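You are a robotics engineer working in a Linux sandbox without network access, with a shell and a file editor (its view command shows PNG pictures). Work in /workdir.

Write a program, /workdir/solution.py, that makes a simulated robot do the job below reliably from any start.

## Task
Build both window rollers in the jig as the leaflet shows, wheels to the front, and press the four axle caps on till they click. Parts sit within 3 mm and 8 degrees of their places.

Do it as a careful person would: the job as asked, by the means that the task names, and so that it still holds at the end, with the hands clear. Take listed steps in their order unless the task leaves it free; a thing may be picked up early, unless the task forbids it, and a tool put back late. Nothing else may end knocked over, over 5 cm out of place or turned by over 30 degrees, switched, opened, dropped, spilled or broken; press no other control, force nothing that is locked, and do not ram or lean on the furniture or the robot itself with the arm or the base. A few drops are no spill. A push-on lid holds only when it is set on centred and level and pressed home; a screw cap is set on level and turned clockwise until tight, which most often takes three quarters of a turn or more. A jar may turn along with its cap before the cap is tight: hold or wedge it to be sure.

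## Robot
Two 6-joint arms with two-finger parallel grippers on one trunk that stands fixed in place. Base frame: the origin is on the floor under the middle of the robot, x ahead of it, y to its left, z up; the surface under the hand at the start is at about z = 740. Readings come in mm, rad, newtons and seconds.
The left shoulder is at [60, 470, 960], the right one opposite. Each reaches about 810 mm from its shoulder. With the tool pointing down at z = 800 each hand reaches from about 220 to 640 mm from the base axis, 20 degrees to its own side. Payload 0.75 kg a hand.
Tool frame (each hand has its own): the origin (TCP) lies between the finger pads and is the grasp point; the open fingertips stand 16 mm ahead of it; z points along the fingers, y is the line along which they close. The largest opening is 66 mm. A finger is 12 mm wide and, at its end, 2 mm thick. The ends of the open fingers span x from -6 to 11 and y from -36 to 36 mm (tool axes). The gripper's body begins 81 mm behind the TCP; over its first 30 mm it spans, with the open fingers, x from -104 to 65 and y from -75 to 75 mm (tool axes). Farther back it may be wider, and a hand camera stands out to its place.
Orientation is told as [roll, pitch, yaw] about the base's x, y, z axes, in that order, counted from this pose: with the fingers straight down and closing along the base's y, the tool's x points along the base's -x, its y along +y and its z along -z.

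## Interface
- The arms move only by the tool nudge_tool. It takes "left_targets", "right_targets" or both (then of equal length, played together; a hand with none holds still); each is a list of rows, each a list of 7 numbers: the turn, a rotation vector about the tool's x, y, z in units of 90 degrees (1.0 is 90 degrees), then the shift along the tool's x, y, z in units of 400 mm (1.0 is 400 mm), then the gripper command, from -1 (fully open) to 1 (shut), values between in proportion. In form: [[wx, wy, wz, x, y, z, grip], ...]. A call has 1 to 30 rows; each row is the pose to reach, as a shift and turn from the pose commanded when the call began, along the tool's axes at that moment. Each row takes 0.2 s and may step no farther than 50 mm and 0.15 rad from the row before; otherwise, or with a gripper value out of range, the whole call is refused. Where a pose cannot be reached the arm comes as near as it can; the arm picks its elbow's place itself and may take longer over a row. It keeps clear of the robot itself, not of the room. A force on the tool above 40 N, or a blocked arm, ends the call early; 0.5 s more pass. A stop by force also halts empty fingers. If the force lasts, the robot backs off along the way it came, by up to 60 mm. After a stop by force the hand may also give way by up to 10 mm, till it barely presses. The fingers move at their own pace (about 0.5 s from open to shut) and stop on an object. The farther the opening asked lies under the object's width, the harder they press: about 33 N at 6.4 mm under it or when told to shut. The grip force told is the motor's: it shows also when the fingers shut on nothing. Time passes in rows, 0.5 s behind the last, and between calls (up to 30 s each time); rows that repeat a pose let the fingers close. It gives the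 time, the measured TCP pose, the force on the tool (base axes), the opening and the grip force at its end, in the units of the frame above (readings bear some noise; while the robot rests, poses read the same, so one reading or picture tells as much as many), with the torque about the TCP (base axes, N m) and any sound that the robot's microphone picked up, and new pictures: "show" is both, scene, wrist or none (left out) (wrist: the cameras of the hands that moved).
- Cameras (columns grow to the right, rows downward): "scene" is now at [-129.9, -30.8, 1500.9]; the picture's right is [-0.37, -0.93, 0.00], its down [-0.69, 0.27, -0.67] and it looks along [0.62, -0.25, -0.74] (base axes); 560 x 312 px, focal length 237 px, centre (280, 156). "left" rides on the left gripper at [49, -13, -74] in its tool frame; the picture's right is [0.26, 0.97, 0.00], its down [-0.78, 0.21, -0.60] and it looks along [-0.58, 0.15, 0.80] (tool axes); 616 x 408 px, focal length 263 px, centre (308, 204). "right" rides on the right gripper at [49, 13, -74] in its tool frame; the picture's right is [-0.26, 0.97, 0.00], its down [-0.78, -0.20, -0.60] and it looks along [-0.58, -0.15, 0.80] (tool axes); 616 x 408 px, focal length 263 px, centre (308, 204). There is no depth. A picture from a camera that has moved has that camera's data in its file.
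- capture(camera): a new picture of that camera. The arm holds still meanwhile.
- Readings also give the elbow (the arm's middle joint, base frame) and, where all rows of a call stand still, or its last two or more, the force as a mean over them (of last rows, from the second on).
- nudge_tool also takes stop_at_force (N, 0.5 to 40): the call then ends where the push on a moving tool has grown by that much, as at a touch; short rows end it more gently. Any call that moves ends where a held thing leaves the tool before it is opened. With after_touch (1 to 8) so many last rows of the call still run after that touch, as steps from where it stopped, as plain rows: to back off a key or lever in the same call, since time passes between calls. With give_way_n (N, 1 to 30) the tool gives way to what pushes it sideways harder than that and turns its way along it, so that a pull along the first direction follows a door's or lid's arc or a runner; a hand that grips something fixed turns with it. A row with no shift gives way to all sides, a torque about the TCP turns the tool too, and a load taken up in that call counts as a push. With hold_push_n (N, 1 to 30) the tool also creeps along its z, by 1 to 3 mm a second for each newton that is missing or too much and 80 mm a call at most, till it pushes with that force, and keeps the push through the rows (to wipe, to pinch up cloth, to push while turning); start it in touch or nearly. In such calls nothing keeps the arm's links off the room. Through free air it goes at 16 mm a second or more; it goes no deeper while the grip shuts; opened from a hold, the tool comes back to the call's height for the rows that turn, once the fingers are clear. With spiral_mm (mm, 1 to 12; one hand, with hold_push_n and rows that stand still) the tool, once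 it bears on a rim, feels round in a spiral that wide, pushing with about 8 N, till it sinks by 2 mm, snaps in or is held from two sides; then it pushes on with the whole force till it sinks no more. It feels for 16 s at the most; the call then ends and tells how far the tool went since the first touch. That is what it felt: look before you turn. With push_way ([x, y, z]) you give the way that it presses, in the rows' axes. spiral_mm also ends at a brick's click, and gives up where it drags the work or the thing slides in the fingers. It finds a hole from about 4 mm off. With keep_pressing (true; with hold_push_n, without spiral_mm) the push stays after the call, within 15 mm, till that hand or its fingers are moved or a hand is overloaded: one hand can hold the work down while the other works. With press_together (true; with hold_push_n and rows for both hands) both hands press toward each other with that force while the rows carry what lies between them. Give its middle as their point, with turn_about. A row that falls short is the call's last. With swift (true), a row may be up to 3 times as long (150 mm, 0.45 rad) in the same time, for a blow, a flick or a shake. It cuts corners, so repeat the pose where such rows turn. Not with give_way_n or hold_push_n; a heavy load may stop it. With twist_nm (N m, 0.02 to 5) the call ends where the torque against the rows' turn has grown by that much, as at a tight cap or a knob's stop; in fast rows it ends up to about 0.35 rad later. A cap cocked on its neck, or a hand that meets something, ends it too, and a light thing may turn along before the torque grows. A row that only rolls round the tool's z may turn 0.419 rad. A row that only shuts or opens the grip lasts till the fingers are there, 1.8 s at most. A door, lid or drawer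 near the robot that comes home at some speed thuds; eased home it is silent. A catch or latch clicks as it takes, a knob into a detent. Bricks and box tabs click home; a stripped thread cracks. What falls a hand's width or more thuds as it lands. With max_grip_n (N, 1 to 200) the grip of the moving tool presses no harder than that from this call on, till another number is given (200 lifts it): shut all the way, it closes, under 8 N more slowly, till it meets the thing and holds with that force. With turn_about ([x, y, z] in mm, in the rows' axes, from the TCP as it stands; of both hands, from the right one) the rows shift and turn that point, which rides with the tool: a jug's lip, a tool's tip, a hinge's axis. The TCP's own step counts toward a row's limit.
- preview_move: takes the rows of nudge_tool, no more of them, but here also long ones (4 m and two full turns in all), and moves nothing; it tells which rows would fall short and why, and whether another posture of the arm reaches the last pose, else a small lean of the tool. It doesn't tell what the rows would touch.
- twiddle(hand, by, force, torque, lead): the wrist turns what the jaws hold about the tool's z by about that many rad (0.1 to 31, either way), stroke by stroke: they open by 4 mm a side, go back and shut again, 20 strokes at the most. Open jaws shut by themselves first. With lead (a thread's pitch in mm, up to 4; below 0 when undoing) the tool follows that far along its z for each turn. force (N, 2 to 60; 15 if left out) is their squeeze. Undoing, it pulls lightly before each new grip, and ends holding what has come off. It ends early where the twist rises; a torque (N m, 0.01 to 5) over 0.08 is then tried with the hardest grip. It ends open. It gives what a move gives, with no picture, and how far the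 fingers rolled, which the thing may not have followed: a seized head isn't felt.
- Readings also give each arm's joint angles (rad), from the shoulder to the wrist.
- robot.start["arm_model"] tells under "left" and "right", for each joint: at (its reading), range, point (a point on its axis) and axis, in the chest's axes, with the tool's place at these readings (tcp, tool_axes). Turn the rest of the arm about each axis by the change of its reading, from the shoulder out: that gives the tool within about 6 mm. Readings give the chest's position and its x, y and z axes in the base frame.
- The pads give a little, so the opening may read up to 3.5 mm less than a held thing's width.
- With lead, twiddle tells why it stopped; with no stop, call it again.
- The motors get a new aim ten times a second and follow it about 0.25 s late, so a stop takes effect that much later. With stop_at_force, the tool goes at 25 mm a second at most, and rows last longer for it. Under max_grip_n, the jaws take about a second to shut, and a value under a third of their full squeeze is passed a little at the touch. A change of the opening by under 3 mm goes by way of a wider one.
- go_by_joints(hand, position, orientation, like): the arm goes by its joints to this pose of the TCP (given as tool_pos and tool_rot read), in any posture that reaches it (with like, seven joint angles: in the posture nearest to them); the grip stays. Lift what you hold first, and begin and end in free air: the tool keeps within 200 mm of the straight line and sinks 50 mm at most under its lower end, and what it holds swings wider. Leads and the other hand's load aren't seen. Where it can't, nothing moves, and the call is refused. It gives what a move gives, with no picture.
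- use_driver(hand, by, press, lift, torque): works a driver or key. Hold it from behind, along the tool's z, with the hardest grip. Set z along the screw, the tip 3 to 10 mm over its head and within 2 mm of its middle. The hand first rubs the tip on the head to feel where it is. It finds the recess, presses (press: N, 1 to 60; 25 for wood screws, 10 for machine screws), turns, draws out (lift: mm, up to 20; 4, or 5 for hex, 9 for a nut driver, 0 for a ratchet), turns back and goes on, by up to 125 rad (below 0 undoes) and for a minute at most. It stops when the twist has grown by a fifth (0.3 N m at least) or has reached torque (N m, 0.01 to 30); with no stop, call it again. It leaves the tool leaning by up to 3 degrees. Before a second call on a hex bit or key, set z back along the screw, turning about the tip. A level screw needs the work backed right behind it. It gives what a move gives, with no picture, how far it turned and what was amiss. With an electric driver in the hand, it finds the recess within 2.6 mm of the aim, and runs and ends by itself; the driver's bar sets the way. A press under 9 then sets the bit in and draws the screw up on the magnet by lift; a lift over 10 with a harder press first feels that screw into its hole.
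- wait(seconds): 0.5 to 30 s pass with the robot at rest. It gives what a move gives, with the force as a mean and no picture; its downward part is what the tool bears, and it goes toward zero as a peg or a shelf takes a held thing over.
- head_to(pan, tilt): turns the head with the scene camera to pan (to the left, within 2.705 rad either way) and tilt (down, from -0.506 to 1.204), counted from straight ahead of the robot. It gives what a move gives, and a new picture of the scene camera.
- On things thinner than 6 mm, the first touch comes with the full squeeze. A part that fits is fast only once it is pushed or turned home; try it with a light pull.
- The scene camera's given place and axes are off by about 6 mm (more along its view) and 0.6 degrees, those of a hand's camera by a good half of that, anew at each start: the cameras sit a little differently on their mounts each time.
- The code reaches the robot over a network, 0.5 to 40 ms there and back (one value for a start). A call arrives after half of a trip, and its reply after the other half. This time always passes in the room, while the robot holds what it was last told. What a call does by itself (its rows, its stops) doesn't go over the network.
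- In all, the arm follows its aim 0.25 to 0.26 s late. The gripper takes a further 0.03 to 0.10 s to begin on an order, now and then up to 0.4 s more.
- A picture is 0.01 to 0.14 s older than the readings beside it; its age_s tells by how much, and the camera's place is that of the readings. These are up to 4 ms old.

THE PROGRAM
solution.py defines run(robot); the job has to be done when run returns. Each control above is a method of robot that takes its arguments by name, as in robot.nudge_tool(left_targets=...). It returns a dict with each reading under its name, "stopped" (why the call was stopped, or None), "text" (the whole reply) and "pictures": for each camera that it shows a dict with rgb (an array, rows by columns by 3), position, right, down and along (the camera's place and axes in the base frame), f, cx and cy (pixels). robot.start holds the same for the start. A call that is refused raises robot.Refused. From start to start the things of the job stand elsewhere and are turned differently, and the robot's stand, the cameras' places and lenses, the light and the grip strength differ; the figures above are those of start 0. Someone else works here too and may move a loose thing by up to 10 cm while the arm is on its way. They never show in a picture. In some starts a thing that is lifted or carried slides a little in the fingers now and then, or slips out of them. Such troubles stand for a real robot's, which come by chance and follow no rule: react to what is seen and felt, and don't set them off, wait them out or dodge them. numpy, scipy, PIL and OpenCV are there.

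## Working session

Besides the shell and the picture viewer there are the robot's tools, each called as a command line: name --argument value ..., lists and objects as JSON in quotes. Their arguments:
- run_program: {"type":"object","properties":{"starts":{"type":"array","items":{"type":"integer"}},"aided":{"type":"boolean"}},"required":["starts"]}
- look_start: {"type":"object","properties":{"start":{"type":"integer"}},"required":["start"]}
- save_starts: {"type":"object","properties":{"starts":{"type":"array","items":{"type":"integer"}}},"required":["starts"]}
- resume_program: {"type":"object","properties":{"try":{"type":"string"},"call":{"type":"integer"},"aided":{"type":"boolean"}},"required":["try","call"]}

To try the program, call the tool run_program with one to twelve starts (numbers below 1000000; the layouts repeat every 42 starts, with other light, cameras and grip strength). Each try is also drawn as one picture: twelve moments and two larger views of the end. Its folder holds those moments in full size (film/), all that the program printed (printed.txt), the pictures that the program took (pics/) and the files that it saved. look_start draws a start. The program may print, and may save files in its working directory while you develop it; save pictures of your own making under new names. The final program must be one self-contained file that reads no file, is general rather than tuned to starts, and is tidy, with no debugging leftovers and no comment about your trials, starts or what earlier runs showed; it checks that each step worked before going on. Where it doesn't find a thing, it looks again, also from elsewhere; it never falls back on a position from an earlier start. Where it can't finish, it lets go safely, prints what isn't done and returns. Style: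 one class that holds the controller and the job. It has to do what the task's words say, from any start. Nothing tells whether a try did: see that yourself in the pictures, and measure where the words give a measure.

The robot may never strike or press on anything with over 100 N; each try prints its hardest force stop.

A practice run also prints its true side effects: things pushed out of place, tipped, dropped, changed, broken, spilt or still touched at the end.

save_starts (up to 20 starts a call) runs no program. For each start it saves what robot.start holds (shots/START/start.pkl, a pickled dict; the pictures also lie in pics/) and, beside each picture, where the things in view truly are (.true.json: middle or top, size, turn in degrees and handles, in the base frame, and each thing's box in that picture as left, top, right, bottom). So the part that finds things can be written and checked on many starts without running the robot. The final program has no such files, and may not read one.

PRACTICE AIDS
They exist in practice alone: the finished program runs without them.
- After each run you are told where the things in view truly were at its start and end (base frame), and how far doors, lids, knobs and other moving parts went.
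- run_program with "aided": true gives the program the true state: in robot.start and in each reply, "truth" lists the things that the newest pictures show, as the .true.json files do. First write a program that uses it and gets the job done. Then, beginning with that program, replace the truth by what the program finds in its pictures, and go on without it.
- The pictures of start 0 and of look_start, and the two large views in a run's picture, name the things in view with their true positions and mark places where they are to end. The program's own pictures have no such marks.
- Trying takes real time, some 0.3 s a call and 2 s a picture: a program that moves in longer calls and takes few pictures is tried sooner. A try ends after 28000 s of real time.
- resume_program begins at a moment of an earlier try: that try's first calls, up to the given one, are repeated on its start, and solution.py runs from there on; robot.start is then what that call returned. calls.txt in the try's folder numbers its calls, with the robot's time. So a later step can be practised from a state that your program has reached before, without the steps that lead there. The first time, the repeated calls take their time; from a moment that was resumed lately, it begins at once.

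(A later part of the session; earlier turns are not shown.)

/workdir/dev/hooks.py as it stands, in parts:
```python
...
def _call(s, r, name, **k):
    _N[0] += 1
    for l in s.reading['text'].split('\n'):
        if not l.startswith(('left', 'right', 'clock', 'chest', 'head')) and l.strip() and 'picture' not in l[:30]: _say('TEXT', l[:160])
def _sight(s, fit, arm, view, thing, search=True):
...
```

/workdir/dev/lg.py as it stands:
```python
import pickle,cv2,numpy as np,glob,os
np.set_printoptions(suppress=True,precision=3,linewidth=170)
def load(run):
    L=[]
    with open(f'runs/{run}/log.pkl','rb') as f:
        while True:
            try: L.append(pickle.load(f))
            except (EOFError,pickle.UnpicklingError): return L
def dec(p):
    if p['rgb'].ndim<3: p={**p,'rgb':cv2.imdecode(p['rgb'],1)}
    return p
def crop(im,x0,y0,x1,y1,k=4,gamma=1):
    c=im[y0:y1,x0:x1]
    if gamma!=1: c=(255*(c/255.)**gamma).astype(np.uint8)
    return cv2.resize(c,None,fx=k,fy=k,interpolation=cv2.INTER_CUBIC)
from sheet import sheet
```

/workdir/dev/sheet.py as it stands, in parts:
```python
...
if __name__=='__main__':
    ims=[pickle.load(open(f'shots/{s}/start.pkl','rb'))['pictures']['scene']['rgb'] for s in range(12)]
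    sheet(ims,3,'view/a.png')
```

run_program --starts '[11,5,15]'

```text
start 11: the program ran to its end; ended at 1454 s after 699 calls; force stops 2, the hardest at 46 N; side effects: none; picture: runs/014_start11/film.png
truly, at the start (base frame, mm): roller housing middle [426.0, 167.0, 753.0], turned -88.0 degrees; red spacer middle [342.0, -118.0, 745.0], turned 134.0 degrees; gold cover plate middle [513.0, -198.0, 749.0], turned -91.0 degrees; nylon wheel middle [480.0, 222.0, 745.0], turned 66.0 degrees; nylon wheel middle [366.0, 185.0, 745.0], turned 90.0 degrees; roller housing middle [360.0, 72.0, 753.0], turned 102.0 degrees; red spacer middle [300.0, -254.0, 745.0], turned -125.0 degrees; gold cover plate middle [436.0, -205.0, 749.0], turned 95.0 degrees; nylon wheel middle [377.0, 304.0, 745.0], turned 109.0 degrees; nylon wheel middle [286.0, 64.0, 745.0], turned 97.0 degrees; black axle cap middle [285.0, -50.0, 746.0], turned 85.0 degrees; black axle cap middle [281.0, -154.0, 746.0], turned 96.0 degrees; black axle cap middle [347.0, -191.0, 746.0], turned 91.0 degrees; black axle cap middle [290.0, -116.0, 746.0], turned 57.0 degrees; clear filter housing middle [440.0, 354.0, 802.0], turned 90.0 degrees; clear filter housing middle [388.0, 439.0, 802.0], turned 90.0 degrees
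truly, at the end (base frame, mm): roller housing middle [519.0, -5.0, 769.0], turned -90.0 degrees; red spacer middle [515.0, -5.0, 765.0], turned 90.0 degrees; gold cover plate middle [519.0, -5.0, 780.0], turned -90.0 degrees; nylon wheel middle [511.0, 26.0, 765.0], turned -90.0 degrees; nylon wheel middle [445.0, 26.0, 765.0], turned -134.0 degrees; roller housing middle [451.0, -5.0, 769.0], turned -90.0 degrees; red spacer middle [398.0, -9.0, 750.0], turned 63.0 degrees; gold cover plate middle [452.0, -4.0, 780.0], turned -90.0 degrees; nylon wheel middle [511.0, -36.0, 765.0], turned -71.0 degrees; nylon wheel middle [445.0, -36.0, 765.0], turned -98.0 degrees; black axle cap middle [444.0, 26.0, 782.0], turned 107.0 degrees; black axle cap middle [513.0, -48.0, 781.0], turned 9.0 degrees; black axle cap middle [444.0, -36.0, 780.0], turned 79.0 degrees; clear filter housing middle [388.0, 439.0, 802.0], turned 90.0 degrees; swan neck spout middle [300.0, 427.0, 810.0], turned -90.0 degrees; clear filter housing middle [440.0, 354.0, 802.0], turned 90.0 degrees
Trying again: the spacer does not sit right
Trying again: a spacer is not where it was seen
Trying again: the spacer does not sit right
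Trying again: the plate does not go in
Trying again: the plate does not sit right
Trying again: the cap does not go in
Trying again: the right arm was stopped: stopped in row 7 (right hand): the force on the tool passed its limit at 40 N (the readings are from after the stop); the commanded pose is now the measured one
Trying again: the left arm was stopped: stopped in row 1 (left hand): the force on the tool passed its limit at 46 N (the readings are from after the stop); the commanded pose is now the measured one

start 5: the program ran to its end; ended at 999 s after 522 calls; force stops 2, the hardest at 44 N; side effects: none; picture: runs/014_start5/film.png
truly, at the start (base frame, mm): roller housing middle [561.0, 222.0, 753.0], turned -94.0 degrees; red spacer middle [444.0, 181.0, 745.0], turned 63.0 degrees; gold cover plate middle [575.0, -192.0, 749.0], turned -70.0 degrees; nylon wheel middle [426.0, 276.0, 745.0], turned 60.0 degrees; nylon wheel middle [386.0, 52.0, 745.0], turned -14.0 degrees; roller housing middle [506.0, 181.0, 753.0], turned -92.0 degrees; red spacer middle [493.0, -131.0, 745.0], turned -33.0 degrees; gold cover plate middle [393.0, -51.0, 749.0], turned 137.0 degrees; nylon wheel middle [353.0, 234.0, 745.0], turned -57.0 degrees; nylon wheel middle [341.0, 172.0, 745.0], turned 60.0 degrees; black axle cap middle [421.0, -150.0, 746.0], turned 96.0 degrees; black axle cap middle [397.0, -259.0, 746.0], turned 118.0 degrees; black axle cap middle [342.0, -133.0, 746.0], turned 176.0 degrees; black axle cap middle [425.0, -196.0, 746.0], turned 102.0 degrees; clear filter housing middle [490.0, 354.0, 802.0], turned 90.0 degrees; clear filter housing middle [438.0, 439.0, 802.0], turned 90.0 degrees
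truly, at the end (base frame, mm): roller housing middle [501.0, -5.0, 769.0], turned -90.0 degrees; gold cover plate middle [569.0, -4.0, 780.0], turned -90.0 degrees; nylon wheel middle [386.0, 52.0, 745.0], turned -14.0 degrees; gold cover plate middle [501.0, -5.0, 780.0], turned -90.0 degrees; nylon wheel middle [494.0, 26.0, 765.0], turned 79.0 degrees; black axle cap middle [421.0, -150.0, 746.0], turned 96.0 degrees; swan neck spout middle [350.0, 427.0, 810.0], turned -90.0 degrees; clear filter housing middle [438.0, 439.0, 802.0], turned 90.0 degrees; grey inlet elbow middle [363.0, 567.0, 755.0], turned -75.0 degrees; clear filter housing middle [490.0, 354.0, 802.0], turned 90.0 degrees; red flow knob middle [436.0, 549.0, 750.0], turned -90.0 degrees; clear filter housing middle [565.0, 422.0, 802.0], turned 90.0 degrees; orange sealing ring middle [361.0, 680.0, 743.0], turned 90.0 degrees; water filter base middle [545.0, 610.0, 767.0], turned -90.0 degrees; orange sealing ring middle [361.0, 772.0, 743.0], turned 90.0 degrees; filter leaflet middle [707.0, 610.0, 883.0], turned -90.0 degrees
Trying again: the wheel does not sit right
Trying again: the wheel does not sit right
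Trying again: the wheel does not sit right
Trying again: the spacer does not sit right
Trying again: the spacer does not sit right
Trying again: the right arm was stopped: stopped in row 7 (right hand): the force on the tool passed its limit at 40 N (the readings are from after the stop); the commanded pose is now the measured one
Trying again: the left arm was stopped: stopped in row 5 (left hand): the force on the tool passed its limit at 44 N (the readings are from after the stop); the commanded pose is now the measured one
Trying again: the cap does not go in

start 15: the program ran to its end; ended at 846 s after 398 calls; force stops 0; side effects: none; picture: runs/014_start15/film.png
truly, at the start (base frame, mm): roller housing middle [483.0, -57.0, 753.0], turned -180.0 degrees; red spacer middle [465.0, 240.0, 745.0], turned 35.0 degrees; gold cover plate middle [364.0, 47.0, 749.0], turned 46.0 degrees; nylon wheel middle [551.0, 194.0, 745.0], turned 59.0 degrees; nylon wheel middle [416.0, 255.0, 745.0], turned 93.0 degrees; roller housing middle [369.0, 154.0, 753.0], turned -3.0 degrees; red spacer middle [600.0, -182.0, 745.0], turned 154.0 degrees; gold cover plate middle [514.0, -160.0, 749.0], turned -98.0 degrees; nylon wheel middle [436.0, 309.0, 745.0], turned 116.0 degrees; nylon wheel middle [360.0, 231.0, 745.0], turned 85.0 degrees; black axle cap middle [321.0, -58.0, 746.0], turned 53.0 degrees; black axle cap middle [360.0, -79.0, 746.0], turned 88.0 degrees; black axle cap middle [414.0, -195.0, 746.0], turned 125.0 degrees; black axle cap middle [355.0, -192.0, 746.0], turned -156.0 degrees; clear filter housing middle [490.0, 404.0, 802.0], turned 90.0 degrees; swan neck spout middle [350.0, 477.0, 810.0], turned -90.0 degrees
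truly, at the end (base frame, mm): roller housing middle [487.0, -55.0, 753.0], turned -180.0 degrees; red spacer middle [493.0, 269.0, 745.0], turned 60.0 degrees; gold cover plate middle [364.0, 47.0, 749.0], turned 46.0 degrees; nylon wheel middle [551.0, 194.0, 745.0], turned 59.0 degrees; nylon wheel middle [455.0, -48.0, 749.0], turned -85.0 degrees; roller housing middle [501.0, 45.0, 769.0], turned -90.0 degrees; red spacer middle [600.0, -182.0, 745.0], turned 154.0 degrees; gold cover plate middle [486.0, -56.0, 771.0], turned 180.0 degrees; nylon wheel middle [436.0, 309.0, 745.0], turned 116.0 degrees; nylon wheel middle [518.0, -48.0, 760.0], turned -80.0 degrees; black axle cap middle [321.0, -58.0, 746.0], turned 53.0 degrees; black axle cap middle [360.0, -79.0, 746.0], turned 88.0 degrees; black axle cap middle [414.0, -195.0, 746.0], turned 125.0 degrees; black axle cap middle [355.0, -192.0, 746.0], turned -156.0 degrees; swan neck spout middle [350.0, 477.0, 810.0], turned -90.0 degrees; clear filter housing middle [438.0, 489.0, 802.0], turned 90.0 degrees
Trying again: a housing is not where it was seen
Trying again: the housing does not go in
Trying again: the fingers did not get down to the housing
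Trying again: the wheel does not sit right
Trying again: the wheel does not sit right
Trying again: the fingers did not get down to the spacer
Trying again: the plate does not go in
Trying again: a plate is not where it was seen
Trying again: a plate is not where it was seen
```

```bash
cd /workdir; grep -nE "PLAN|MISHAP|SEAT|lower|press|TEXT" runs/014_start11/trace.txt | cut -c1-170
```

```text
40:  24 PLAN housing left grip 0.1 cost 0.8 [358.5  67.6 740.6 100.5] -> [448.1 -10.6 756.7 -89.9] seat clock 58.1 cpu 17
68:  45   lower to 13.9 got 12.2 [-7.5, 6.9, 0.0]
72:  47   lower to 9.9 got 10.7 [0.0, 0.2, 1.3]
74:  48  lower to 1.4 got 2.9 [-6.2, 6.1, 2.9]
76:  49  lower to -1.5 got 1.8 [-7.6, 6.3, 3.7]
85:  54   lower to 13.9 got 13.2 [-6.9, 7.1, -0.1]
89:  56   lower to 9.9 got 10.2 [-6.3, 5.4, 0.7]
91:  57  lower to 1.4 got 1.6 [-6.4, 7.0, 0.1]
93:  58  lower to -1.5 got 0.1 [0.0, -1.2, 3.7]
99:  62  SEAT housing [ 0.43 -0.15 -1.24 -0.81 -0.35  0.11] 0.70
101:  62 PLAN housing left grip 4.1 cost 2.2 [423.5 160.7 740.  -87.6] -> [515.7 -10.  756.5 -90.1] seat clock 127.7 cpu 20
130:  83   lower to 13.9 got 14.5 [-6.2, 7.9, 0.0]
134:  85   lower to 9.9 got 8.5 [8.7, -10.0, -3.1]
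136:  86  lower to 1.4 got 4.0 [-5.3, 6.7, 0.6]
138:  87  lower to -1.5 got 2.9 [-4.2, 4.3, 2.0]
150:  94   lower to 13.9 got 17.5 [-1.5, 2.2, 0.6]
154:  96   lower to 9.9 got 9.1 [-6.1, 7.1, 0.7]
156:  97  lower to 1.4 got 1.9 [-6.8, 6.4, 0.3]
158:  98  lower to -1.5 got -0.3 [-5.2, 6.0, 1.4]
164: 102  SEAT housing [ 0.16 -0.6  -1.12 -0.11  1.53  0.21] 0.83
166: 102 PLAN wheel left grip 0.2 cost 0.0 [281.3  58.2 741.1  -0.4] -> [441.5 -41.5 771.1 -89.9] seat clock 199.2 cpu 25
193: 122   lower to 28.4 got 29.1 [-3.7, 5.7, 1.7]
197: 124   lower to 24.4 got 25.0 [-5.0, 5.4, 1.1]
199: 125  lower to 15.9 got 15.5 [-4.8, 5.4, 1.8]
201: 126  lower to 9.0 got 8.7 [-5.2, 6.0, 1.2]
207: 130  SEAT wheel [-0.14 -0.17  1.47 -2.45  0.23 -0.  ] 0.78
209: 130 PLAN wheel left grip 0.1 cost 0.0 [363.1 179.3 740.   -0. ] -> [441.4  21.1 771.  -89.9] seat clock 253.1 cpu 30
235: 149   lower to 28.4 got 32.2 [-4.3, 4.6, 0.9]
239: 151   lower to 24.4 got 22.4 [-0.7, 1.5, 4.6]
241: 152  lower to 15.9 got 15.2 [-4.3, 4.2, 1.4]
243: 153  lower to 9.0 got 8.6 [-2.5, 2.5, 1.5]
249: 157  SEAT wheel [ 0.07  0.33  0.57  2.2   0.58 -0.  ] 0.85
251: 157 PLAN wheel left grip 0.1 cost 0.1 [476.9 216.  740.1   0. ] -> [509.2  20.9 770.9 -90. ] seat clock 305.2 cpu 36
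277: 176   lower to 28.4 got 26.8 [-7.1, 7.5, 0.3]
281: 178   lower to 24.4 got 23.3 [-5.9, 6.6, 1.1]
283: 179  lower to 15.9 got 17.0 [-3.5, 3.8, 2.0]
285: 180  lower to 9.0 got 8.4 [-2.7, 3.4, 0.7]
291: 184  SEAT wheel [-0.48 -0.14  0.48 -1.56  1.17 -0.01] 0.79
293: 184 PLAN wheel left grip 0.3 cost 0.2 [373.8 297.6 740.   -0. ] -> [509.5 -41.5 770.8 -89.9] seat clock 357.0 cpu 42
319: 203   lower to 28.4 got 29.0 [-7.1, 6.6, 1.0]
323: 205   lower to 24.4 got 23.3 [-7.0, 6.1, 1.2]
325: 206  lower to 15.9 got 17.2 [-1.9, 2.7, 2.1]
327: 207  lower to 9.0 got 8.9 [-5.0, 3.7, 2.3]
333: 211  SEAT wheel [-1.27  0.19  0.46 -1.56  0.89  0.01] 0.71
335: 211 PLAN spacer left grip 0.3 cost 0.3 [ 340.2 -122.2  739.8  134.7] -> [513.3  -9.  766.3 -89.6] seat clock 408.5 cpu 46
364: 234   lower to 14.9 got 18.3 [-6.4, 6.2, 1.7]
368: 236   lower to 10.9 got 10.9 [0.6, -0.2, 2.1]
370: 237  lower to 4.0 got 3.5 [-6.4, 5.4, 3.3]
372: 238  lower to 4.5 got 3.4 [-6.9, 5.1, 2.9]
378: 242  SEAT spacer [ 0.45  1.02  3.78 -0.1   0.07 -0.26] 0.81
379: 242   MISHAP check_seat the spacer does not sit right
384: 245 PLAN spacer right grip 1.1 cost 0.4 [ 298.7 -259.3  739.1   55.5] -> [446.   -9.4 766.2 -89.8] seat clock 474.6 cpu 49
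390: 248   MISHAP confirm a spacer is not where it was seen
395: 251 PLAN spacer right grip 0.1 cost 0.0 [ 298.6 -254.2  740.    55.6] -> [445.3  -8.5 766.2 -89.9] seat clock 487.3 cpu 50
421: 269   lower to 14.9 got 15.4 [-4.1, -6.4, 1.0]
427: 271   lower to 10.9 got 11.5 [-2.0, -1.1, 1.8]
429: 272  lower to 4.0 got 4.8 [-3.0, -3.7, 2.8]
431: 273  lower to 4.5 got 4.9 [-5.3, -5.0, 0.3]
437: 277  SEAT spacer [-0.  0.  0.  0.  0.  0.] 0.00
438: 277   MISHAP check_seat the spacer does not sit right
443: 280 PLAN plate right grip 1.1 cost 0.1 [ 432.5 -205.6  738.9   93.9] -> [449.1  -8.  770.7 -89.9] seat clock 536.8 cpu 52
476: 301   lower to 17.9 got 17.7 [-6.6, -5.2, -0.7]
480: 303   lower to 13.9 got 13.7 [-2.7, -2.9, 0.9]
482: 304  lower to 5.4 got 6.0 [-6.5, -6.8, 0.6]
484: 305  lower to -1.5 got 5.5 [-0.6, -1.5, 5.6]
493: 310   lower to 17.9 got 18.0 [-5.5, -6.2, 0.1]
497: 312   lower to 13.9 got 14.4 [-1.9, -2.6, 0.6]
499: 313  lower to 5.4 got 5.7 [-4.5, -6.1, 1.6]
501: 314  lower to -1.5 got 4.7 [-4.6, -4.7, 5.8]
513: 321   lower to 17.9 got 17.6 [-4.8, -5.2, 1.6]
517: 323   lower to 13.9 got 13.6 [-6.2, -6.3, -0.1]
519: 324  lower to 5.4 got 6.2 [-3.0, -2.9, 1.3]
521: 325  lower to -1.5 got 5.3 [-5.6, -5.8, 6.4]
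530: 330   lower to 17.9 got 18.6 [-4.2, -4.2, 0.6]
534: 332   lower to 13.9 got 13.6 [-5.4, -5.3, 1.7]
536: 333  lower to 5.4 got 5.9 [-4.1, -4.8, 1.3]
538: 334  lower to -1.5 got 5.1 [-4.4, -5.6, 5.5]
539: 334  MISHAP place the plate does not go in
586: 379 PLAN plate right grip 1.3 cost 0.7 [ 511.9 -199.6  740.1  -90.5] -> [518.3  -6.3 770.8 -89.8] seat clock 752.1 cpu 99
619: 401   lower to 17.9 got 18.3 [-6.2, -4.6, 1.2]
623: 403   lower to 13.9 got 14.8 [-6.5, -4.4, 0.2]
625: 404  lower to 5.4 got 10.2 [-6.0, -4.3, 3.7]
631: 407   lower to 17.9 got 18.2 [-7.0, -4.2, 0.4]
635: 409   lower to 13.9 got 13.5 [-7.6, -5.2, 0.0]
637: 410  lower to 5.4 got 5.9 [-6.6, -4.1, 0.7]
639: 411  lower to -1.5 got 0.5 [-7.4, -5.1, 2.3]
645: 415  SEAT plate [-1.14  1.83 -3.35 -0.29  0.28 -0.54] 0.84
646: 415   MISHAP check_seat the plate does not sit right
693: 459 PLAN cap left grip 0.1 cost 0.0 [284.2 -50.1 739.   -0. ] -> [443.9  25.  773.1 -89.9] seat clock 927.5 cpu 142
720: 477   lower to 15.6 got 15.9 [-1.8, 3.4, 1.9]
724: 479   lower to 11.6 got 11.5 [-6.2, 5.5, 1.6]
726: 480  lower to 4.1 got 6.1 [-5.4, 6.6, 3.6]
727: 480  press
735: 487  pressed False
741: 490   lower to 15.6 got 11.2 [-1.4, 1.0, 0.4]
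747: 492   lower to 11.6 got 12.5 [-5.6, 5.4, 0.9]
749: 493  lower to 4.1 got 4.5 [-4.2, 5.4, 1.1]
750: 493  press
758: 500  pressed False
764: 503   lower to 15.6 got 15.6 [-5.3, 8.1, 0.0]
768: 505   lower to 11.6 got 12.0 [-7.3, 8.2, 0.4]
770: 506  lower to 4.1 got 3.3 [-6.6, 7.0, 1.2]
771: 506  press
772: 507    TEXT heard: snap
779: 513    TEXT heard: pop
781: 513  pressed False
787: 516   lower to 15.6 got 16.4 [-0.9, 1.6, 1.3]
791: 518   lower to 11.6 got 7.5 [1.2, -1.6, 3.5]
793: 519  lower to 4.1 got 6.9 [0.5, 0.0, 3.7]
794: 519  press
796: 521    TEXT heard: snap
798: 522    TEXT heard: pop
804: 526  pressed False
805: 526  MISHAP place the cap does not go in
846: 565 PLAN cap right grip 0.1 cost 0.0 [ 346.7 -192.5  740.1    0. ] -> [511.6 -37.  773.1 -90. ] seat clock 1156.7 cpu 187
872: 584   lower to 15.6 got 12.5 [-4.6, -3.8, 0.6]
876: 586   lower to 11.6 got 14.1 [-5.7, -5.4, 0.5]
878: 587  lower to 4.1 got 7.1 [-7.7, -6.8, 3.4]
879: 587  press
885: 593    TEXT stops so far: 1, the hardest at 40 N
886: 593    TEXT stopped in row 7 (right hand): the force on the tool passed its limit at 40 N (the readings are from after the stop); the commanded pose is now the measu
887: 593    MISHAP glide the right arm was stopped: stopped in row 7 (right hand): the force on the tool passed its limit at 40 N (the readings are from after the stop); 
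889: 594   TEXT stops so far: 1, the hardest at 40 N
891: 595    TEXT stops so far: 1, the hardest at 40 N
893: 596   TEXT stops so far: 1, the hardest at 40 N
895: 597  TEXT stops so far: 1, the hardest at 40 N
897: 598    TEXT stops so far: 1, the hardest at 40 N
899: 599  TEXT stops so far: 1, the hardest at 40 N
901: 600    TEXT stops so far: 1, the hardest at 40 N
903: 601  TEXT stops so far: 1, the hardest at 40 N
905: 602    TEXT stops so far: 1, the hardest at 40 N
907: 603  TEXT stops so far: 1, the hardest at 40 N
909: 604    TEXT stops so far: 1, the hardest at 40 N
911: 605  TEXT stops so far: 1, the hardest at 40 N
913: 606    TEXT stops so far: 1, the hardest at 40 N
915: 607  TEXT stops so far: 1, the hardest at 40 N
917: 608    TEXT stops so far: 1, the hardest at 40 N
919: 609  TEXT stops so far: 1, the hardest at 40 N
921: 610    TEXT stops so far: 1, the hardest at 40 N
923: 611  TEXT stops so far: 1, the hardest at 40 N
925: 612     TEXT stops so far: 1, the hardest at 40 N
927: 613    TEXT stops so far: 1, the hardest at 40 N
929: 614  TEXT stops so far: 1, the hardest at 40 N
931: 615    TEXT stops so far: 1, the hardest at 40 N
933: 616  TEXT stops so far: 1, the hardest at 40 N
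935: 617    TEXT stops so far: 1, the hardest at 40 N
937: 618  TEXT stops so far: 1, the hardest at 40 N
939: 619     TEXT stops so far: 1, the hardest at 40 N
941: 620    TEXT stops so far: 1, the hardest at 40 N
943: 621  TEXT stops so far: 1, the hardest at 40 N
945: 622    TEXT stops so far: 1, the hardest at 40 N
947: 623  TEXT stops so far: 1, the hardest at 40 N
949: 624    TEXT stops so far: 1, the hardest at 40 N
951: 625  TEXT stops so far: 1, the hardest at 40 N
953: 626    TEXT stops so far: 1, the hardest at 40 N
955: 627  TEXT stops so far: 1, the hardest at 40 N
957: 628    TEXT stops so far: 1, the hardest at 40 N
959: 629  TEXT stops so far: 1, the hardest at 40 N
961: 630    TEXT stops so far: 1, the hardest at 40 N
963: 631  TEXT stops so far: 1, the hardest at 40 N
965: 632     TEXT stops so far: 1, the hardest at 40 N
967: 633    TEXT stops so far: 1, the hardest at 40 N
969: 634  TEXT stops so far: 1, the hardest at 40 N
971: 635    TEXT stops so far: 1, the hardest at 40 N
973: 636  TEXT stops so far: 1, the hardest at 40 N
975: 637    TEXT stops so far: 1, the hardest at 40 N
977: 638  TEXT stops so far: 1, the hardest at 40 N
979: 638 PLAN cap left grip 0.2 cost 0.1 [ 290.2 -116.2  740.8    0. ] -> [443.9 -37.  773.1 -90. ] seat clock 1326.2 cpu 229
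981: 639    TEXT stops so far: 1, the hardest at 40 N
984: 640    TEXT stops so far: 1, the hardest at 40 N
986: 641    TEXT stops so far: 1, the hardest at 40 N
989: 642    TEXT stops so far: 1, the hardest at 40 N
991: 643   TEXT stops so far: 1, the hardest at 40 N
993: 644    TEXT stops so far: 1, the hardest at 40 N
995: 645    TEXT stops so far: 1, the hardest at 40 N
997: 646    TEXT stops so far: 1, the hardest at 40 N
999: 647    TEXT stops so far: 1, the hardest at 40 N
1001: 648   TEXT stops so far: 1, the hardest at 40 N
1003: 649    TEXT stops so far: 1, the hardest at 40 N
1005: 650   TEXT stops so far: 1, the hardest at 40 N
1009: 651    TEXT stops so far: 1, the hardest at 40 N
1011: 652    TEXT stops so far: 1, the hardest at 40 N
1013: 653   TEXT stops so far: 1, the hardest at 40 N
1017: 654     TEXT stops so far: 1, the hardest at 40 N
1019: 655    TEXT stops so far: 1, the hardest at 40 N
1022: 656      TEXT stops so far: 1, the hardest at 40 N
1024: 656   lower to 15.6 got 17.5 [0.8, -0.5, 1.6]
1025: 657    TEXT stops so far: 1, the hardest at 40 N
1028: 658      TEXT stops so far: 1, the hardest at 40 N
1030: 658   lower to 11.6 got 13.5 [-2.8, 2.9, 1.7]
1031: 659     TEXT stops so far: 1, the hardest at 40 N
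1033: 659  lower to 4.1 got 2.6 [-5.0, 5.0, 1.9]
1034: 659  press
1035: 660    TEXT stops so far: 1, the hardest at 40 N
1037: 661    TEXT heard: snap
1038: 661    TEXT stops so far: 1, the hardest at 40 N
1040: 662    TEXT stops so far: 1, the hardest at 40 N
1042: 663    TEXT stops so far: 1, the hardest at 40 N
1044: 664    TEXT stops so far: 1, the hardest at 40 N
1046: 665    TEXT stops so far: 1, the hardest at 40 N
1048: 666    TEXT heard: pop
1049: 666    TEXT stops so far: 1, the hardest at 40 N
1051: 666  pressed False
1053: 667     TEXT stops so far: 1, the hardest at 40 N
1055: 668    TEXT stops so far: 1, the hardest at 40 N
1060: 669     TEXT stops so far: 1, the hardest at 40 N
1062: 670    TEXT stops so far: 1, the hardest at 40 N
1065: 671      TEXT stops so far: 1, the hardest at 40 N
1067: 671   lower to 15.6 got 14.6 [-4.4, 5.2, 0.9]
1068: 672    TEXT stops so far: 1, the hardest at 40 N
1071: 673      TEXT stops so far: 1, the hardest at 40 N
1073: 673   lower to 11.6 got 12.3 [-2.2, 4.3, 1.5]
1074: 674     TEXT stops so far: 1, the hardest at 40 N
1076: 674  lower to 4.1 got 6.4 [-4.4, 6.2, 4.1]
1077: 674  press
1078: 675    TEXT stops so far: 1, the hardest at 40 N
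1080: 676    TEXT heard: snap
1081: 676    TEXT stops so far: 1, the hardest at 40 N
1083: 677    TEXT stops so far: 1, the hardest at 40 N
1085: 678    TEXT stops so far: 1, the hardest at 40 N
1087: 679    TEXT stops so far: 1, the hardest at 40 N
1089: 680    TEXT stops so far: 1, the hardest at 40 N
1091: 681    TEXT heard: pop
1092: 681    TEXT stops so far: 1, the hardest at 40 N
1094: 681  pressed False
1096: 682     TEXT stops so far: 1, the hardest at 40 N
1098: 683    TEXT stops so far: 1, the hardest at 40 N
1101: 684      TEXT stops so far: 1, the hardest at 40 N
1103: 684   lower to 15.6 got 15.8 [-4.5, 5.1, 1.3]
1104: 685    TEXT stops so far: 1, the hardest at 40 N
1107: 686      TEXT stops so far: 1, the hardest at 40 N
1109: 686   lower to 11.6 got 11.7 [-4.9, 5.0, 1.0]
1110: 687     TEXT stops so far: 1, the hardest at 40 N
1112: 687  lower to 4.1 got 2.1 [-5.4, 6.2, 0.6]
1113: 687  press
1114: 688    TEXT stops so far: 1, the hardest at 40 N
1116: 689    TEXT heard: snap
1117: 689    TEXT stops so far: 1, the hardest at 40 N
1119: 690    TEXT stops so far: 1, the hardest at 40 N
1121: 691    TEXT stops so far: 1, the hardest at 40 N
1123: 692    TEXT stops so far: 1, the hardest at 40 N
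1125: 693    TEXT stops so far: 2, the hardest at 46 N
1126: 693    TEXT stopped in row 1 (left hand): the force on the tool passed its limit at 46 N (the readings are from after the stop); the commanded pose is now the measu
1127: 693    MISHAP glide the left arm was stopped: stopped in row 1 (left hand): the force on the tool passed its limit at 46 N (the readings are from after the stop); t
1129: 694   TEXT stops so far: 2, the hardest at 46 N
1131: 695    TEXT stops so far: 2, the hardest at 46 N
1133: 696   TEXT stops so far: 2, the hardest at 46 N
1135: 697  TEXT stops so far: 2, the hardest at 46 N
1136: 698   TEXT stops so far: 2, the hardest at 46 N
1138: 699   TEXT stops so far: 2, the hardest at 46 N
```

View /workdir/runs/014_start11/film.png

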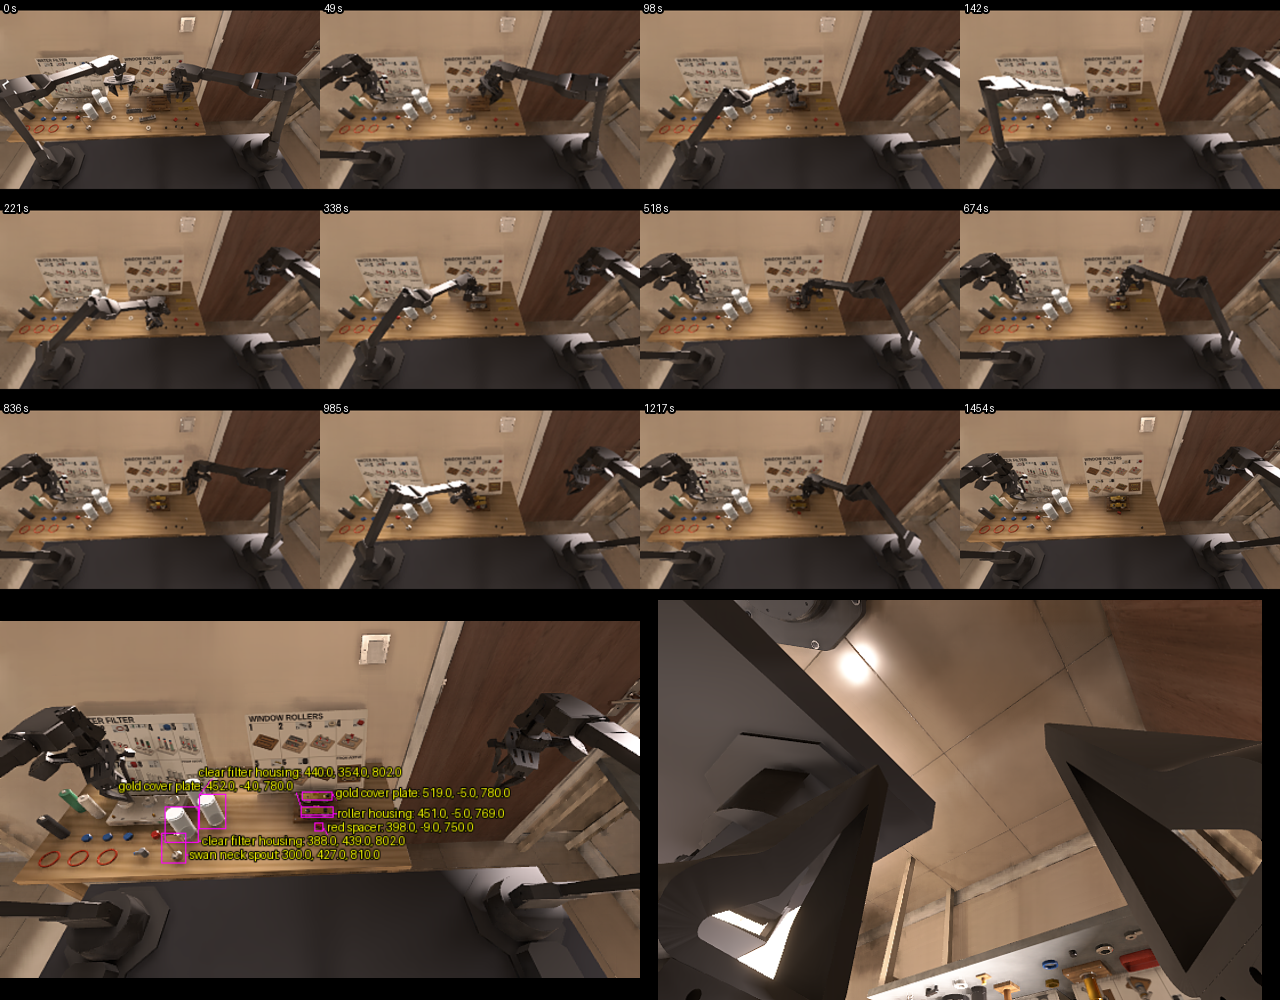

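```bash
cd /workdir && sed -i "s/if not l.startswith(('left', 'right', 'clock', 'chest', 'head'))/if not l.startswith(('left', 'right', 'clock', 'chest', 'head', 'stops so'))/" dev/hooks.py && cat dev/sheet.py && cat > dev/vw.py <<'E'
"""vw.py run n n n ... [-f full] [-r raw]: logged looks with their fits"""
import sys; sys.path.insert(0,'dev')
from lg import *
args=[a for a in sys.argv[2:] if not a.startswith('-')]; opt=[a for a in sys.argv if a.startswith('-')]
L=load(sys.argv[1]); ims=[]; pic=None; done=set()
box=(0,0,616,408,1) if '-f' in opt else (208,90,408,240,3) if '-z' in opt else (158,60,458,270,2)
for o in opt:
    if o.startswith('-b'): box=tuple(map(int,o[2:].split(',')))
for i,(name,k,o) in enumerate(L):
    if o.get('pictures'): pic=o['pictures']
    if name=='look' and str(o['n']) in args and not (i+1<len(L) and L[i+1][0]=='look'):
        x0,y0,x1,y1,z=box
        im=crop(dec(pic[o['hand']])['rgb'],x0,y0,x1,y1,z,.75).copy()
        if '-r' not in opt:
          for kind,held,good,score,share,sur,pose,tw,px in o['fits']:
            u=((px-[x0,y0]+.5)*z-.5).round().astype(int); ok=(u>=0).all(1)&(u<im.shape[1::-1]).all(1)
            if kind=='fingers': continue
            im[u[ok,1],u[ok,0]]=(255,0,0) if not good else (0,255,255) if held else (0,255,0)
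        cv2.putText(im,str(o['n']),(4,14),0,.5,(255,255,0)); ims.append(im)
c=2 if len(ims)<5 or '-f' in opt else 3
while len(ims)%c: ims.append(0*ims[0])
cv2.imwrite('view/v.png',np.vstack([np.hstack(ims[i:i+c]) for i in range(0,len(ims),c)])[...,::-1])
E
sed -n 335,442p runs/014_start11/trace.txt | cut -c1-150 | grep -v "fly\|align\|confirm"; python3 dev/vw.py 014_start11 233 235 242 268 270 277
```

```text
import sys,pickle,cv2,numpy as np
def sheet(ims,cols,out,scale=1):
    h=max(i.shape[0] for i in ims); w=max(i.shape[1] for i in ims)
    rows=(len(ims)+cols-1)//cols
    S=np.zeros((rows*h,cols*w,3),np.uint8)
    for k,i in enumerate(ims):
        r,c=divmod(k,cols); S[r*h:r*h+i.shape[0],c*w:c*w+i.shape[1]]=i
    if scale!=1: S=cv2.resize(S,None,fx=scale,fy=scale,interpolation=cv2.INTER_CUBIC)
    cv2.imwrite(out,S[:,:,::-1])
if __name__=='__main__':
    ims=[pickle.load(open(f'shots/{s}/start.pkl','rb'))['pictures']['scene']['rgb'] for s in range(12)]
    sheet(ims,3,'view/a.png')
 211 PLAN spacer left grip 0.3 cost 0.3 [ 340.2 -122.2  739.8  134.7] -> [513.3  -9.  766.3 -89.6] seat clock 408.5 cpu 46
 211 pick
 215   look l ho=0.71/0.3/2 n 15
 216  slide err [-0.52  0.31  0.56] z 39.8 dq [  1  64  -4  23 -44 -27] da [  6  67 -17  18 -46 -28] lag [-2  5 19 -1  2 -1]
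 217   look l n 15
 218  open 31 31.0
 219  slide err [ 0.45 -0.3   0.19] z 24.8 dq [  0  25  12  32 -41 -37] da [ -5  24  29  38 -52 -41] lag [  4   8   0 -10   7   7]
 220  slide err [ 0.76 -1.66  2.38] z 18.8 dq [ -1   9   0  18 -15 -13] da [  0  14 -25   0   0   0] lag [ 3  3 24  8 -8 -6]
 221  slide err [-0.95 -0.2  -1.72] z 8.1 dq [ -1  30 -15  -8   3   5] da [ 0 25 -9  0  0  0] lag [ 3  8 19  0 -5 -1]
 222  open 0 20.2
 223  slide err [-0.58  2.94 -6.08] z 40.0 dq [  1 -58   9 -41  60  46] da [  5 -92  25 -36  56  44] lag [-1 42  2 -5  0  1]
 224  look l sp*=0.84/0.7/1 n 15
 224   held [ 0.22  0.09 22.58] tilt [1.37 0.08] w 20.2
 224 place
 225  slide err [ 0.04 -0.97 -1.77] z 66.0 dq [  0 -49 -14 -34  61  42] da [  1 -49 -27 -35  64  40] lag [-2 42 14 -4 -3  3]
 229  look l ji=0.68/0.4/2 ho=0.77/0.5/6 ho=0.64/0.4/2 sp*=0.78/0.7/1 n 15
 229   held [ 0.37  0.06 22.44] tilt [ 0.28 -1.37] w 20.2
 230   slide err [-0.    0.45  0.21] z 39.7 dq [  5  30  37 -36 -58  25] da [  4  29  50 -36 -68  28] lag [ 0 12 -4  2 10  3]
 231   look l ji=0.72/0.3/3 ho!0.80/0.5/6 ho=0.70/0.5/4 sp*=0.73/0.7/4 n 15
 231    held [ 0.68 -0.05 21.4 ] tilt [-0.08  0.46] w 20.2
 232   slide err [-1.87  1.53 -7.12] z 39.7 dq [ -5  -1  29  -1 -33   7] da [ -8 -33  25  -2 -27  14] lag [ 3 45  0  4  4 -4]
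 233   look l ji=0.72/0.3/2 ho!0.73/0.5/7 ho=0.68/0.5/4 sp*=0.76/0.7/2 n 15
 233    held [ 0.95 -0.12 20.92] tilt [0.22 0.89] w 20.2
 234    slide err [ 2.24 -1.14  3.35] z 35.2 dq [ -1   1 -16   5  -3  -1] da [  0  35 -26   0   0   0] lag [ 3 10 11  8  0 -5]
 234   lower to 14.9 got 18.3 [-6.4, 6.2, 1.7]
 235   look l ji=0.72/0.3/2 ho!0.71/0.5/6 ho=0.69/0.5/4 sp*=0.68/0.7/1 n 15
 235    held [ 0.88 -0.12 21.04] tilt [-0.4   0.24] w 20.2
 236    slide err [-0.62  0.14  0.02] z 31.2 dq [-1  6 12 -5 -6  7] da [-1 10 13  0  0  0] lag [ 3  6  9  3 -6  2]
 236   lower to 10.9 got 10.9 [0.6, -0.2, 2.1]
 237   slide err [-0.89  1.08 -0.53] z 24.3 dq [ 2 16 -7 -3  0  5] da [  4  18 -17   0   0   0] lag [ 1  4 20  0 -6  7]
 237  lower to 4.0 got 3.5 [-6.4, 5.4, 3.3]
 238   slide err [-0.75  0.86 -1.06] z 24.8 dq [ 0  3 -6  2  4 -4] da [-3 -1  1  0  0  0] lag [ 3  8 13  2 -2  3]
 238  lower to 4.5 got 3.4 [-6.9, 5.1, 2.9]
 238  release
 239   open 25.8 25.9
 240   slide err [-1.85 -0.07 -1.71] z 66.0 dq [ -2 -61   1  24  55 -41] da [  0 -96  -6  25  61 -46] lag [ 1 42 18 -1 -5  6]
 241   open 66.0 66.0
 242   look l ji=0.70/0.6/1 ho=0.82/0.9/5 ho=0.73/0.7/2 n 15
 242  SEAT spacer [ 0.45  1.02  3.78 -0.1   0.07 -0.26] 0.81
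 242   MISHAP check_seat the spacer does not sit right
 242 free_hand
 243  open 72.0 66.0
 244  open 66.0 66.0
 245 search
 245 PLAN spacer right grip 1.1 cost 0.4 [ 298.7 -259.3  739.1   55.5] -> [446.   -9.4 766.2 -89.8] seat clock 474.6 cpu 49
 245 pick
 248   look r sp!0.21/1.0/3 n 15
 248 free_hand
 249  open 72.0 66.0
 250  open 66.0 66.0
 251 search
 251 PLAN spacer right grip 0.1 cost 0.0 [ 298.6 -254.2  740.    55.6] -> [445.3  -8.5 766.2 -89.9] seat clock 487.3 cpu 50
 251 pick
 253   look r ca!0.61/1.0/7 n 15
 254  slide err [ 0.81  0.69 -0.14] z 38.6 dq [ -9 101  -1  -5 -89 -14] da [-12 126 -14 -12 -86  -2] lag [ 0  1 11  6  1 -4]
 255   look r n 15
 256  open 31 31.0
 257  slide err [-0.78 -0.89 -1.63] z 23.7 dq [  9  21  34 -13 -79  19] da [ 11  18  47  -6 -85  18] lag [-2  7 -2 -1  5 -3]
 258  slide err [0.22 1.1  0.23] z 17.7 dq [  2  16 -10   0  -5   2] da [  1  19 -24   0   0   0] lag [-1  4 12 -1  0 -1]
 259  slide err [ 0.28  1.25 -0.23] z 7.0 dq [  0  41 -17  -1  -6   1] da [ -3  41 -17   0   0   0] lag [ 3  4 12 -1 -6  0]
 260  open 0 20.1
 261  slide err [0.81 0.82 0.45] z 40.0 dq [  0 -87  -5   5  92  -8] da [   2 -113   -2    6   85  -10] lag [ 1 29  8 -2  0  2]
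 262  look r ca!0.15/0.9/5 sp*=0.83/0.7/3 n 15
 262   held [ 2.54 -0.17 23.31] tilt [ 3.14 -3.05] w 20.1
 262 place
 263  slide err [1.38 1.27 0.38] z 66.0 dq [  0 -59 -17   3  76  -4] da [  0 -62 -15   3  74  -6] lag [ 0 31  6 -2  1  4]
 266  look r ji!0.59/0.4/7 ho=0.55/0.4/3 ho!0.65/0.6/7 sp!0.01/1.0/2 wh!0.32/1.0/1 wh!0.29/0.9/2 wh!0.19/0.4/2 wh!-0.01/0.4/2 ca!0.29/0.6/5 sp*=0.84/0
 266   held [ 2.46  0.04 23.21] tilt [-3.65  1.73] w 20.1
 267   slide err [-2.15 -0.35 -0.04] z 39.6 dq [  -9  -22  155   72 -190  -99] da [ -14  -56  174   73 -204 -101] lag [ 2 39  0 -2  9  2]
 268   look r ji=0.41/0.3/4 ho!0.32/0.3/1 ho!0.58/0.5/7 pl!0.81/0.5/8 sp!0.37/1.0/6 wh!0.23/0.8/2 wh!0.11/0.3/3 wh!0.03/0.5/2 ca!0.37/0.5/4 sp*=0.86/0
 268    held [ 2.52  0.13 23.91] tilt [ 0.67 -0.17] w 20.1
 269    slide err [1.53 1.36 0.55] z 35.1 dq [  2  16 -11   0 -15   1] da [  6  51 -34   0   0   0] lag [-2  3 24 -3 -5  3]
 269   lower to 14.9 got 15.4 [-4.1, -6.4, 1.0]
 270   look r ji=0.40/0.3/4 ho=0.38/0.3/2 ho!0.50/0.5/7 sp!0.33/1.0/5 wh!0.16/0.8/2 wh!0.14/0.7/5 ca!-0.02/0.3/0 ca!0.09/0.2/1 sp*!0.86/0.7/6 n 15
 270    held [ 2.52  0.13 23.91] tilt [ 1.   -0.85] w 20.1
 270   look r ji=0.41/0.3/3 ho=0.39/0.3/1 ho!0.49/0.5/8 sp!0.33/1.0/5 wh!0.24/1.0/2 wh!0.06/0.2/2 wh!0.15/0.8/5 ca!0.00/0.3/0 ca!0.05/0.2/0 sp*=0.84/0
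 270    held [ 4.46  0.34 21.4 ] tilt [ 1.71 -0.57] w 20.1
 271    slide err [0.37 1.32 0.55] z 31.1 dq [ 0 16 -5  1  0 -4] da [-5 14  0  0  0  0] lag [ 3  5 18 -1 -6 -1]
 271   lower to 10.9 got 11.5 [-2.0, -1.1, 1.8]
 272   slide err [-0.67  0.39  0.8 ] z 24.2 dq [ 0 13 -4  0  0  0] da [-1 16 -6  0  0  0] lag [ 4  3 20 -1 -6 -1]
 272  lower to 4.0 got 4.8 [-3.0, -3.7, 2.8]
 273   slide err [0.12 0.65 0.35] z 24.7 dq [-1  1 -3  0  0  0] da [ 0 -1  1  0  0  0] lag [ 3  6 17 -1 -6 -1]
 273  lower to 4.5 got 4.9 [-5.3, -5.0, 0.3]
 273  release
 274   open 25.8 26.1
 275   slide err [1.9  0.9  0.86] z 66.0 dq [ -1 -61 -15 -17  66  28] da [  5 -96 -14 -18  68  28] lag [-3 41 15 -2 -7  0]
 276   open 66.0 66.0
 277   look r ji=0.47/0.4/4 ho=0.49/0.3/3 ho!0.58/0.8/8 pl!0.52/0.9/8 sp!0.48/0.7/10 sp!0.35/0.8/5 wh!0.28/0.8/4 wh!0.14/0.8/3 ca!0.31/1.0/5 n 15
 277  SEAT spacer [-0.  0.  0.  0.  0.  0.] 0.00
 277   MISHAP check_seat the spacer does not sit right
 277 free_hand
 278  open 72.0 66.0
 279  open 66.0 66.0
 280 search
```

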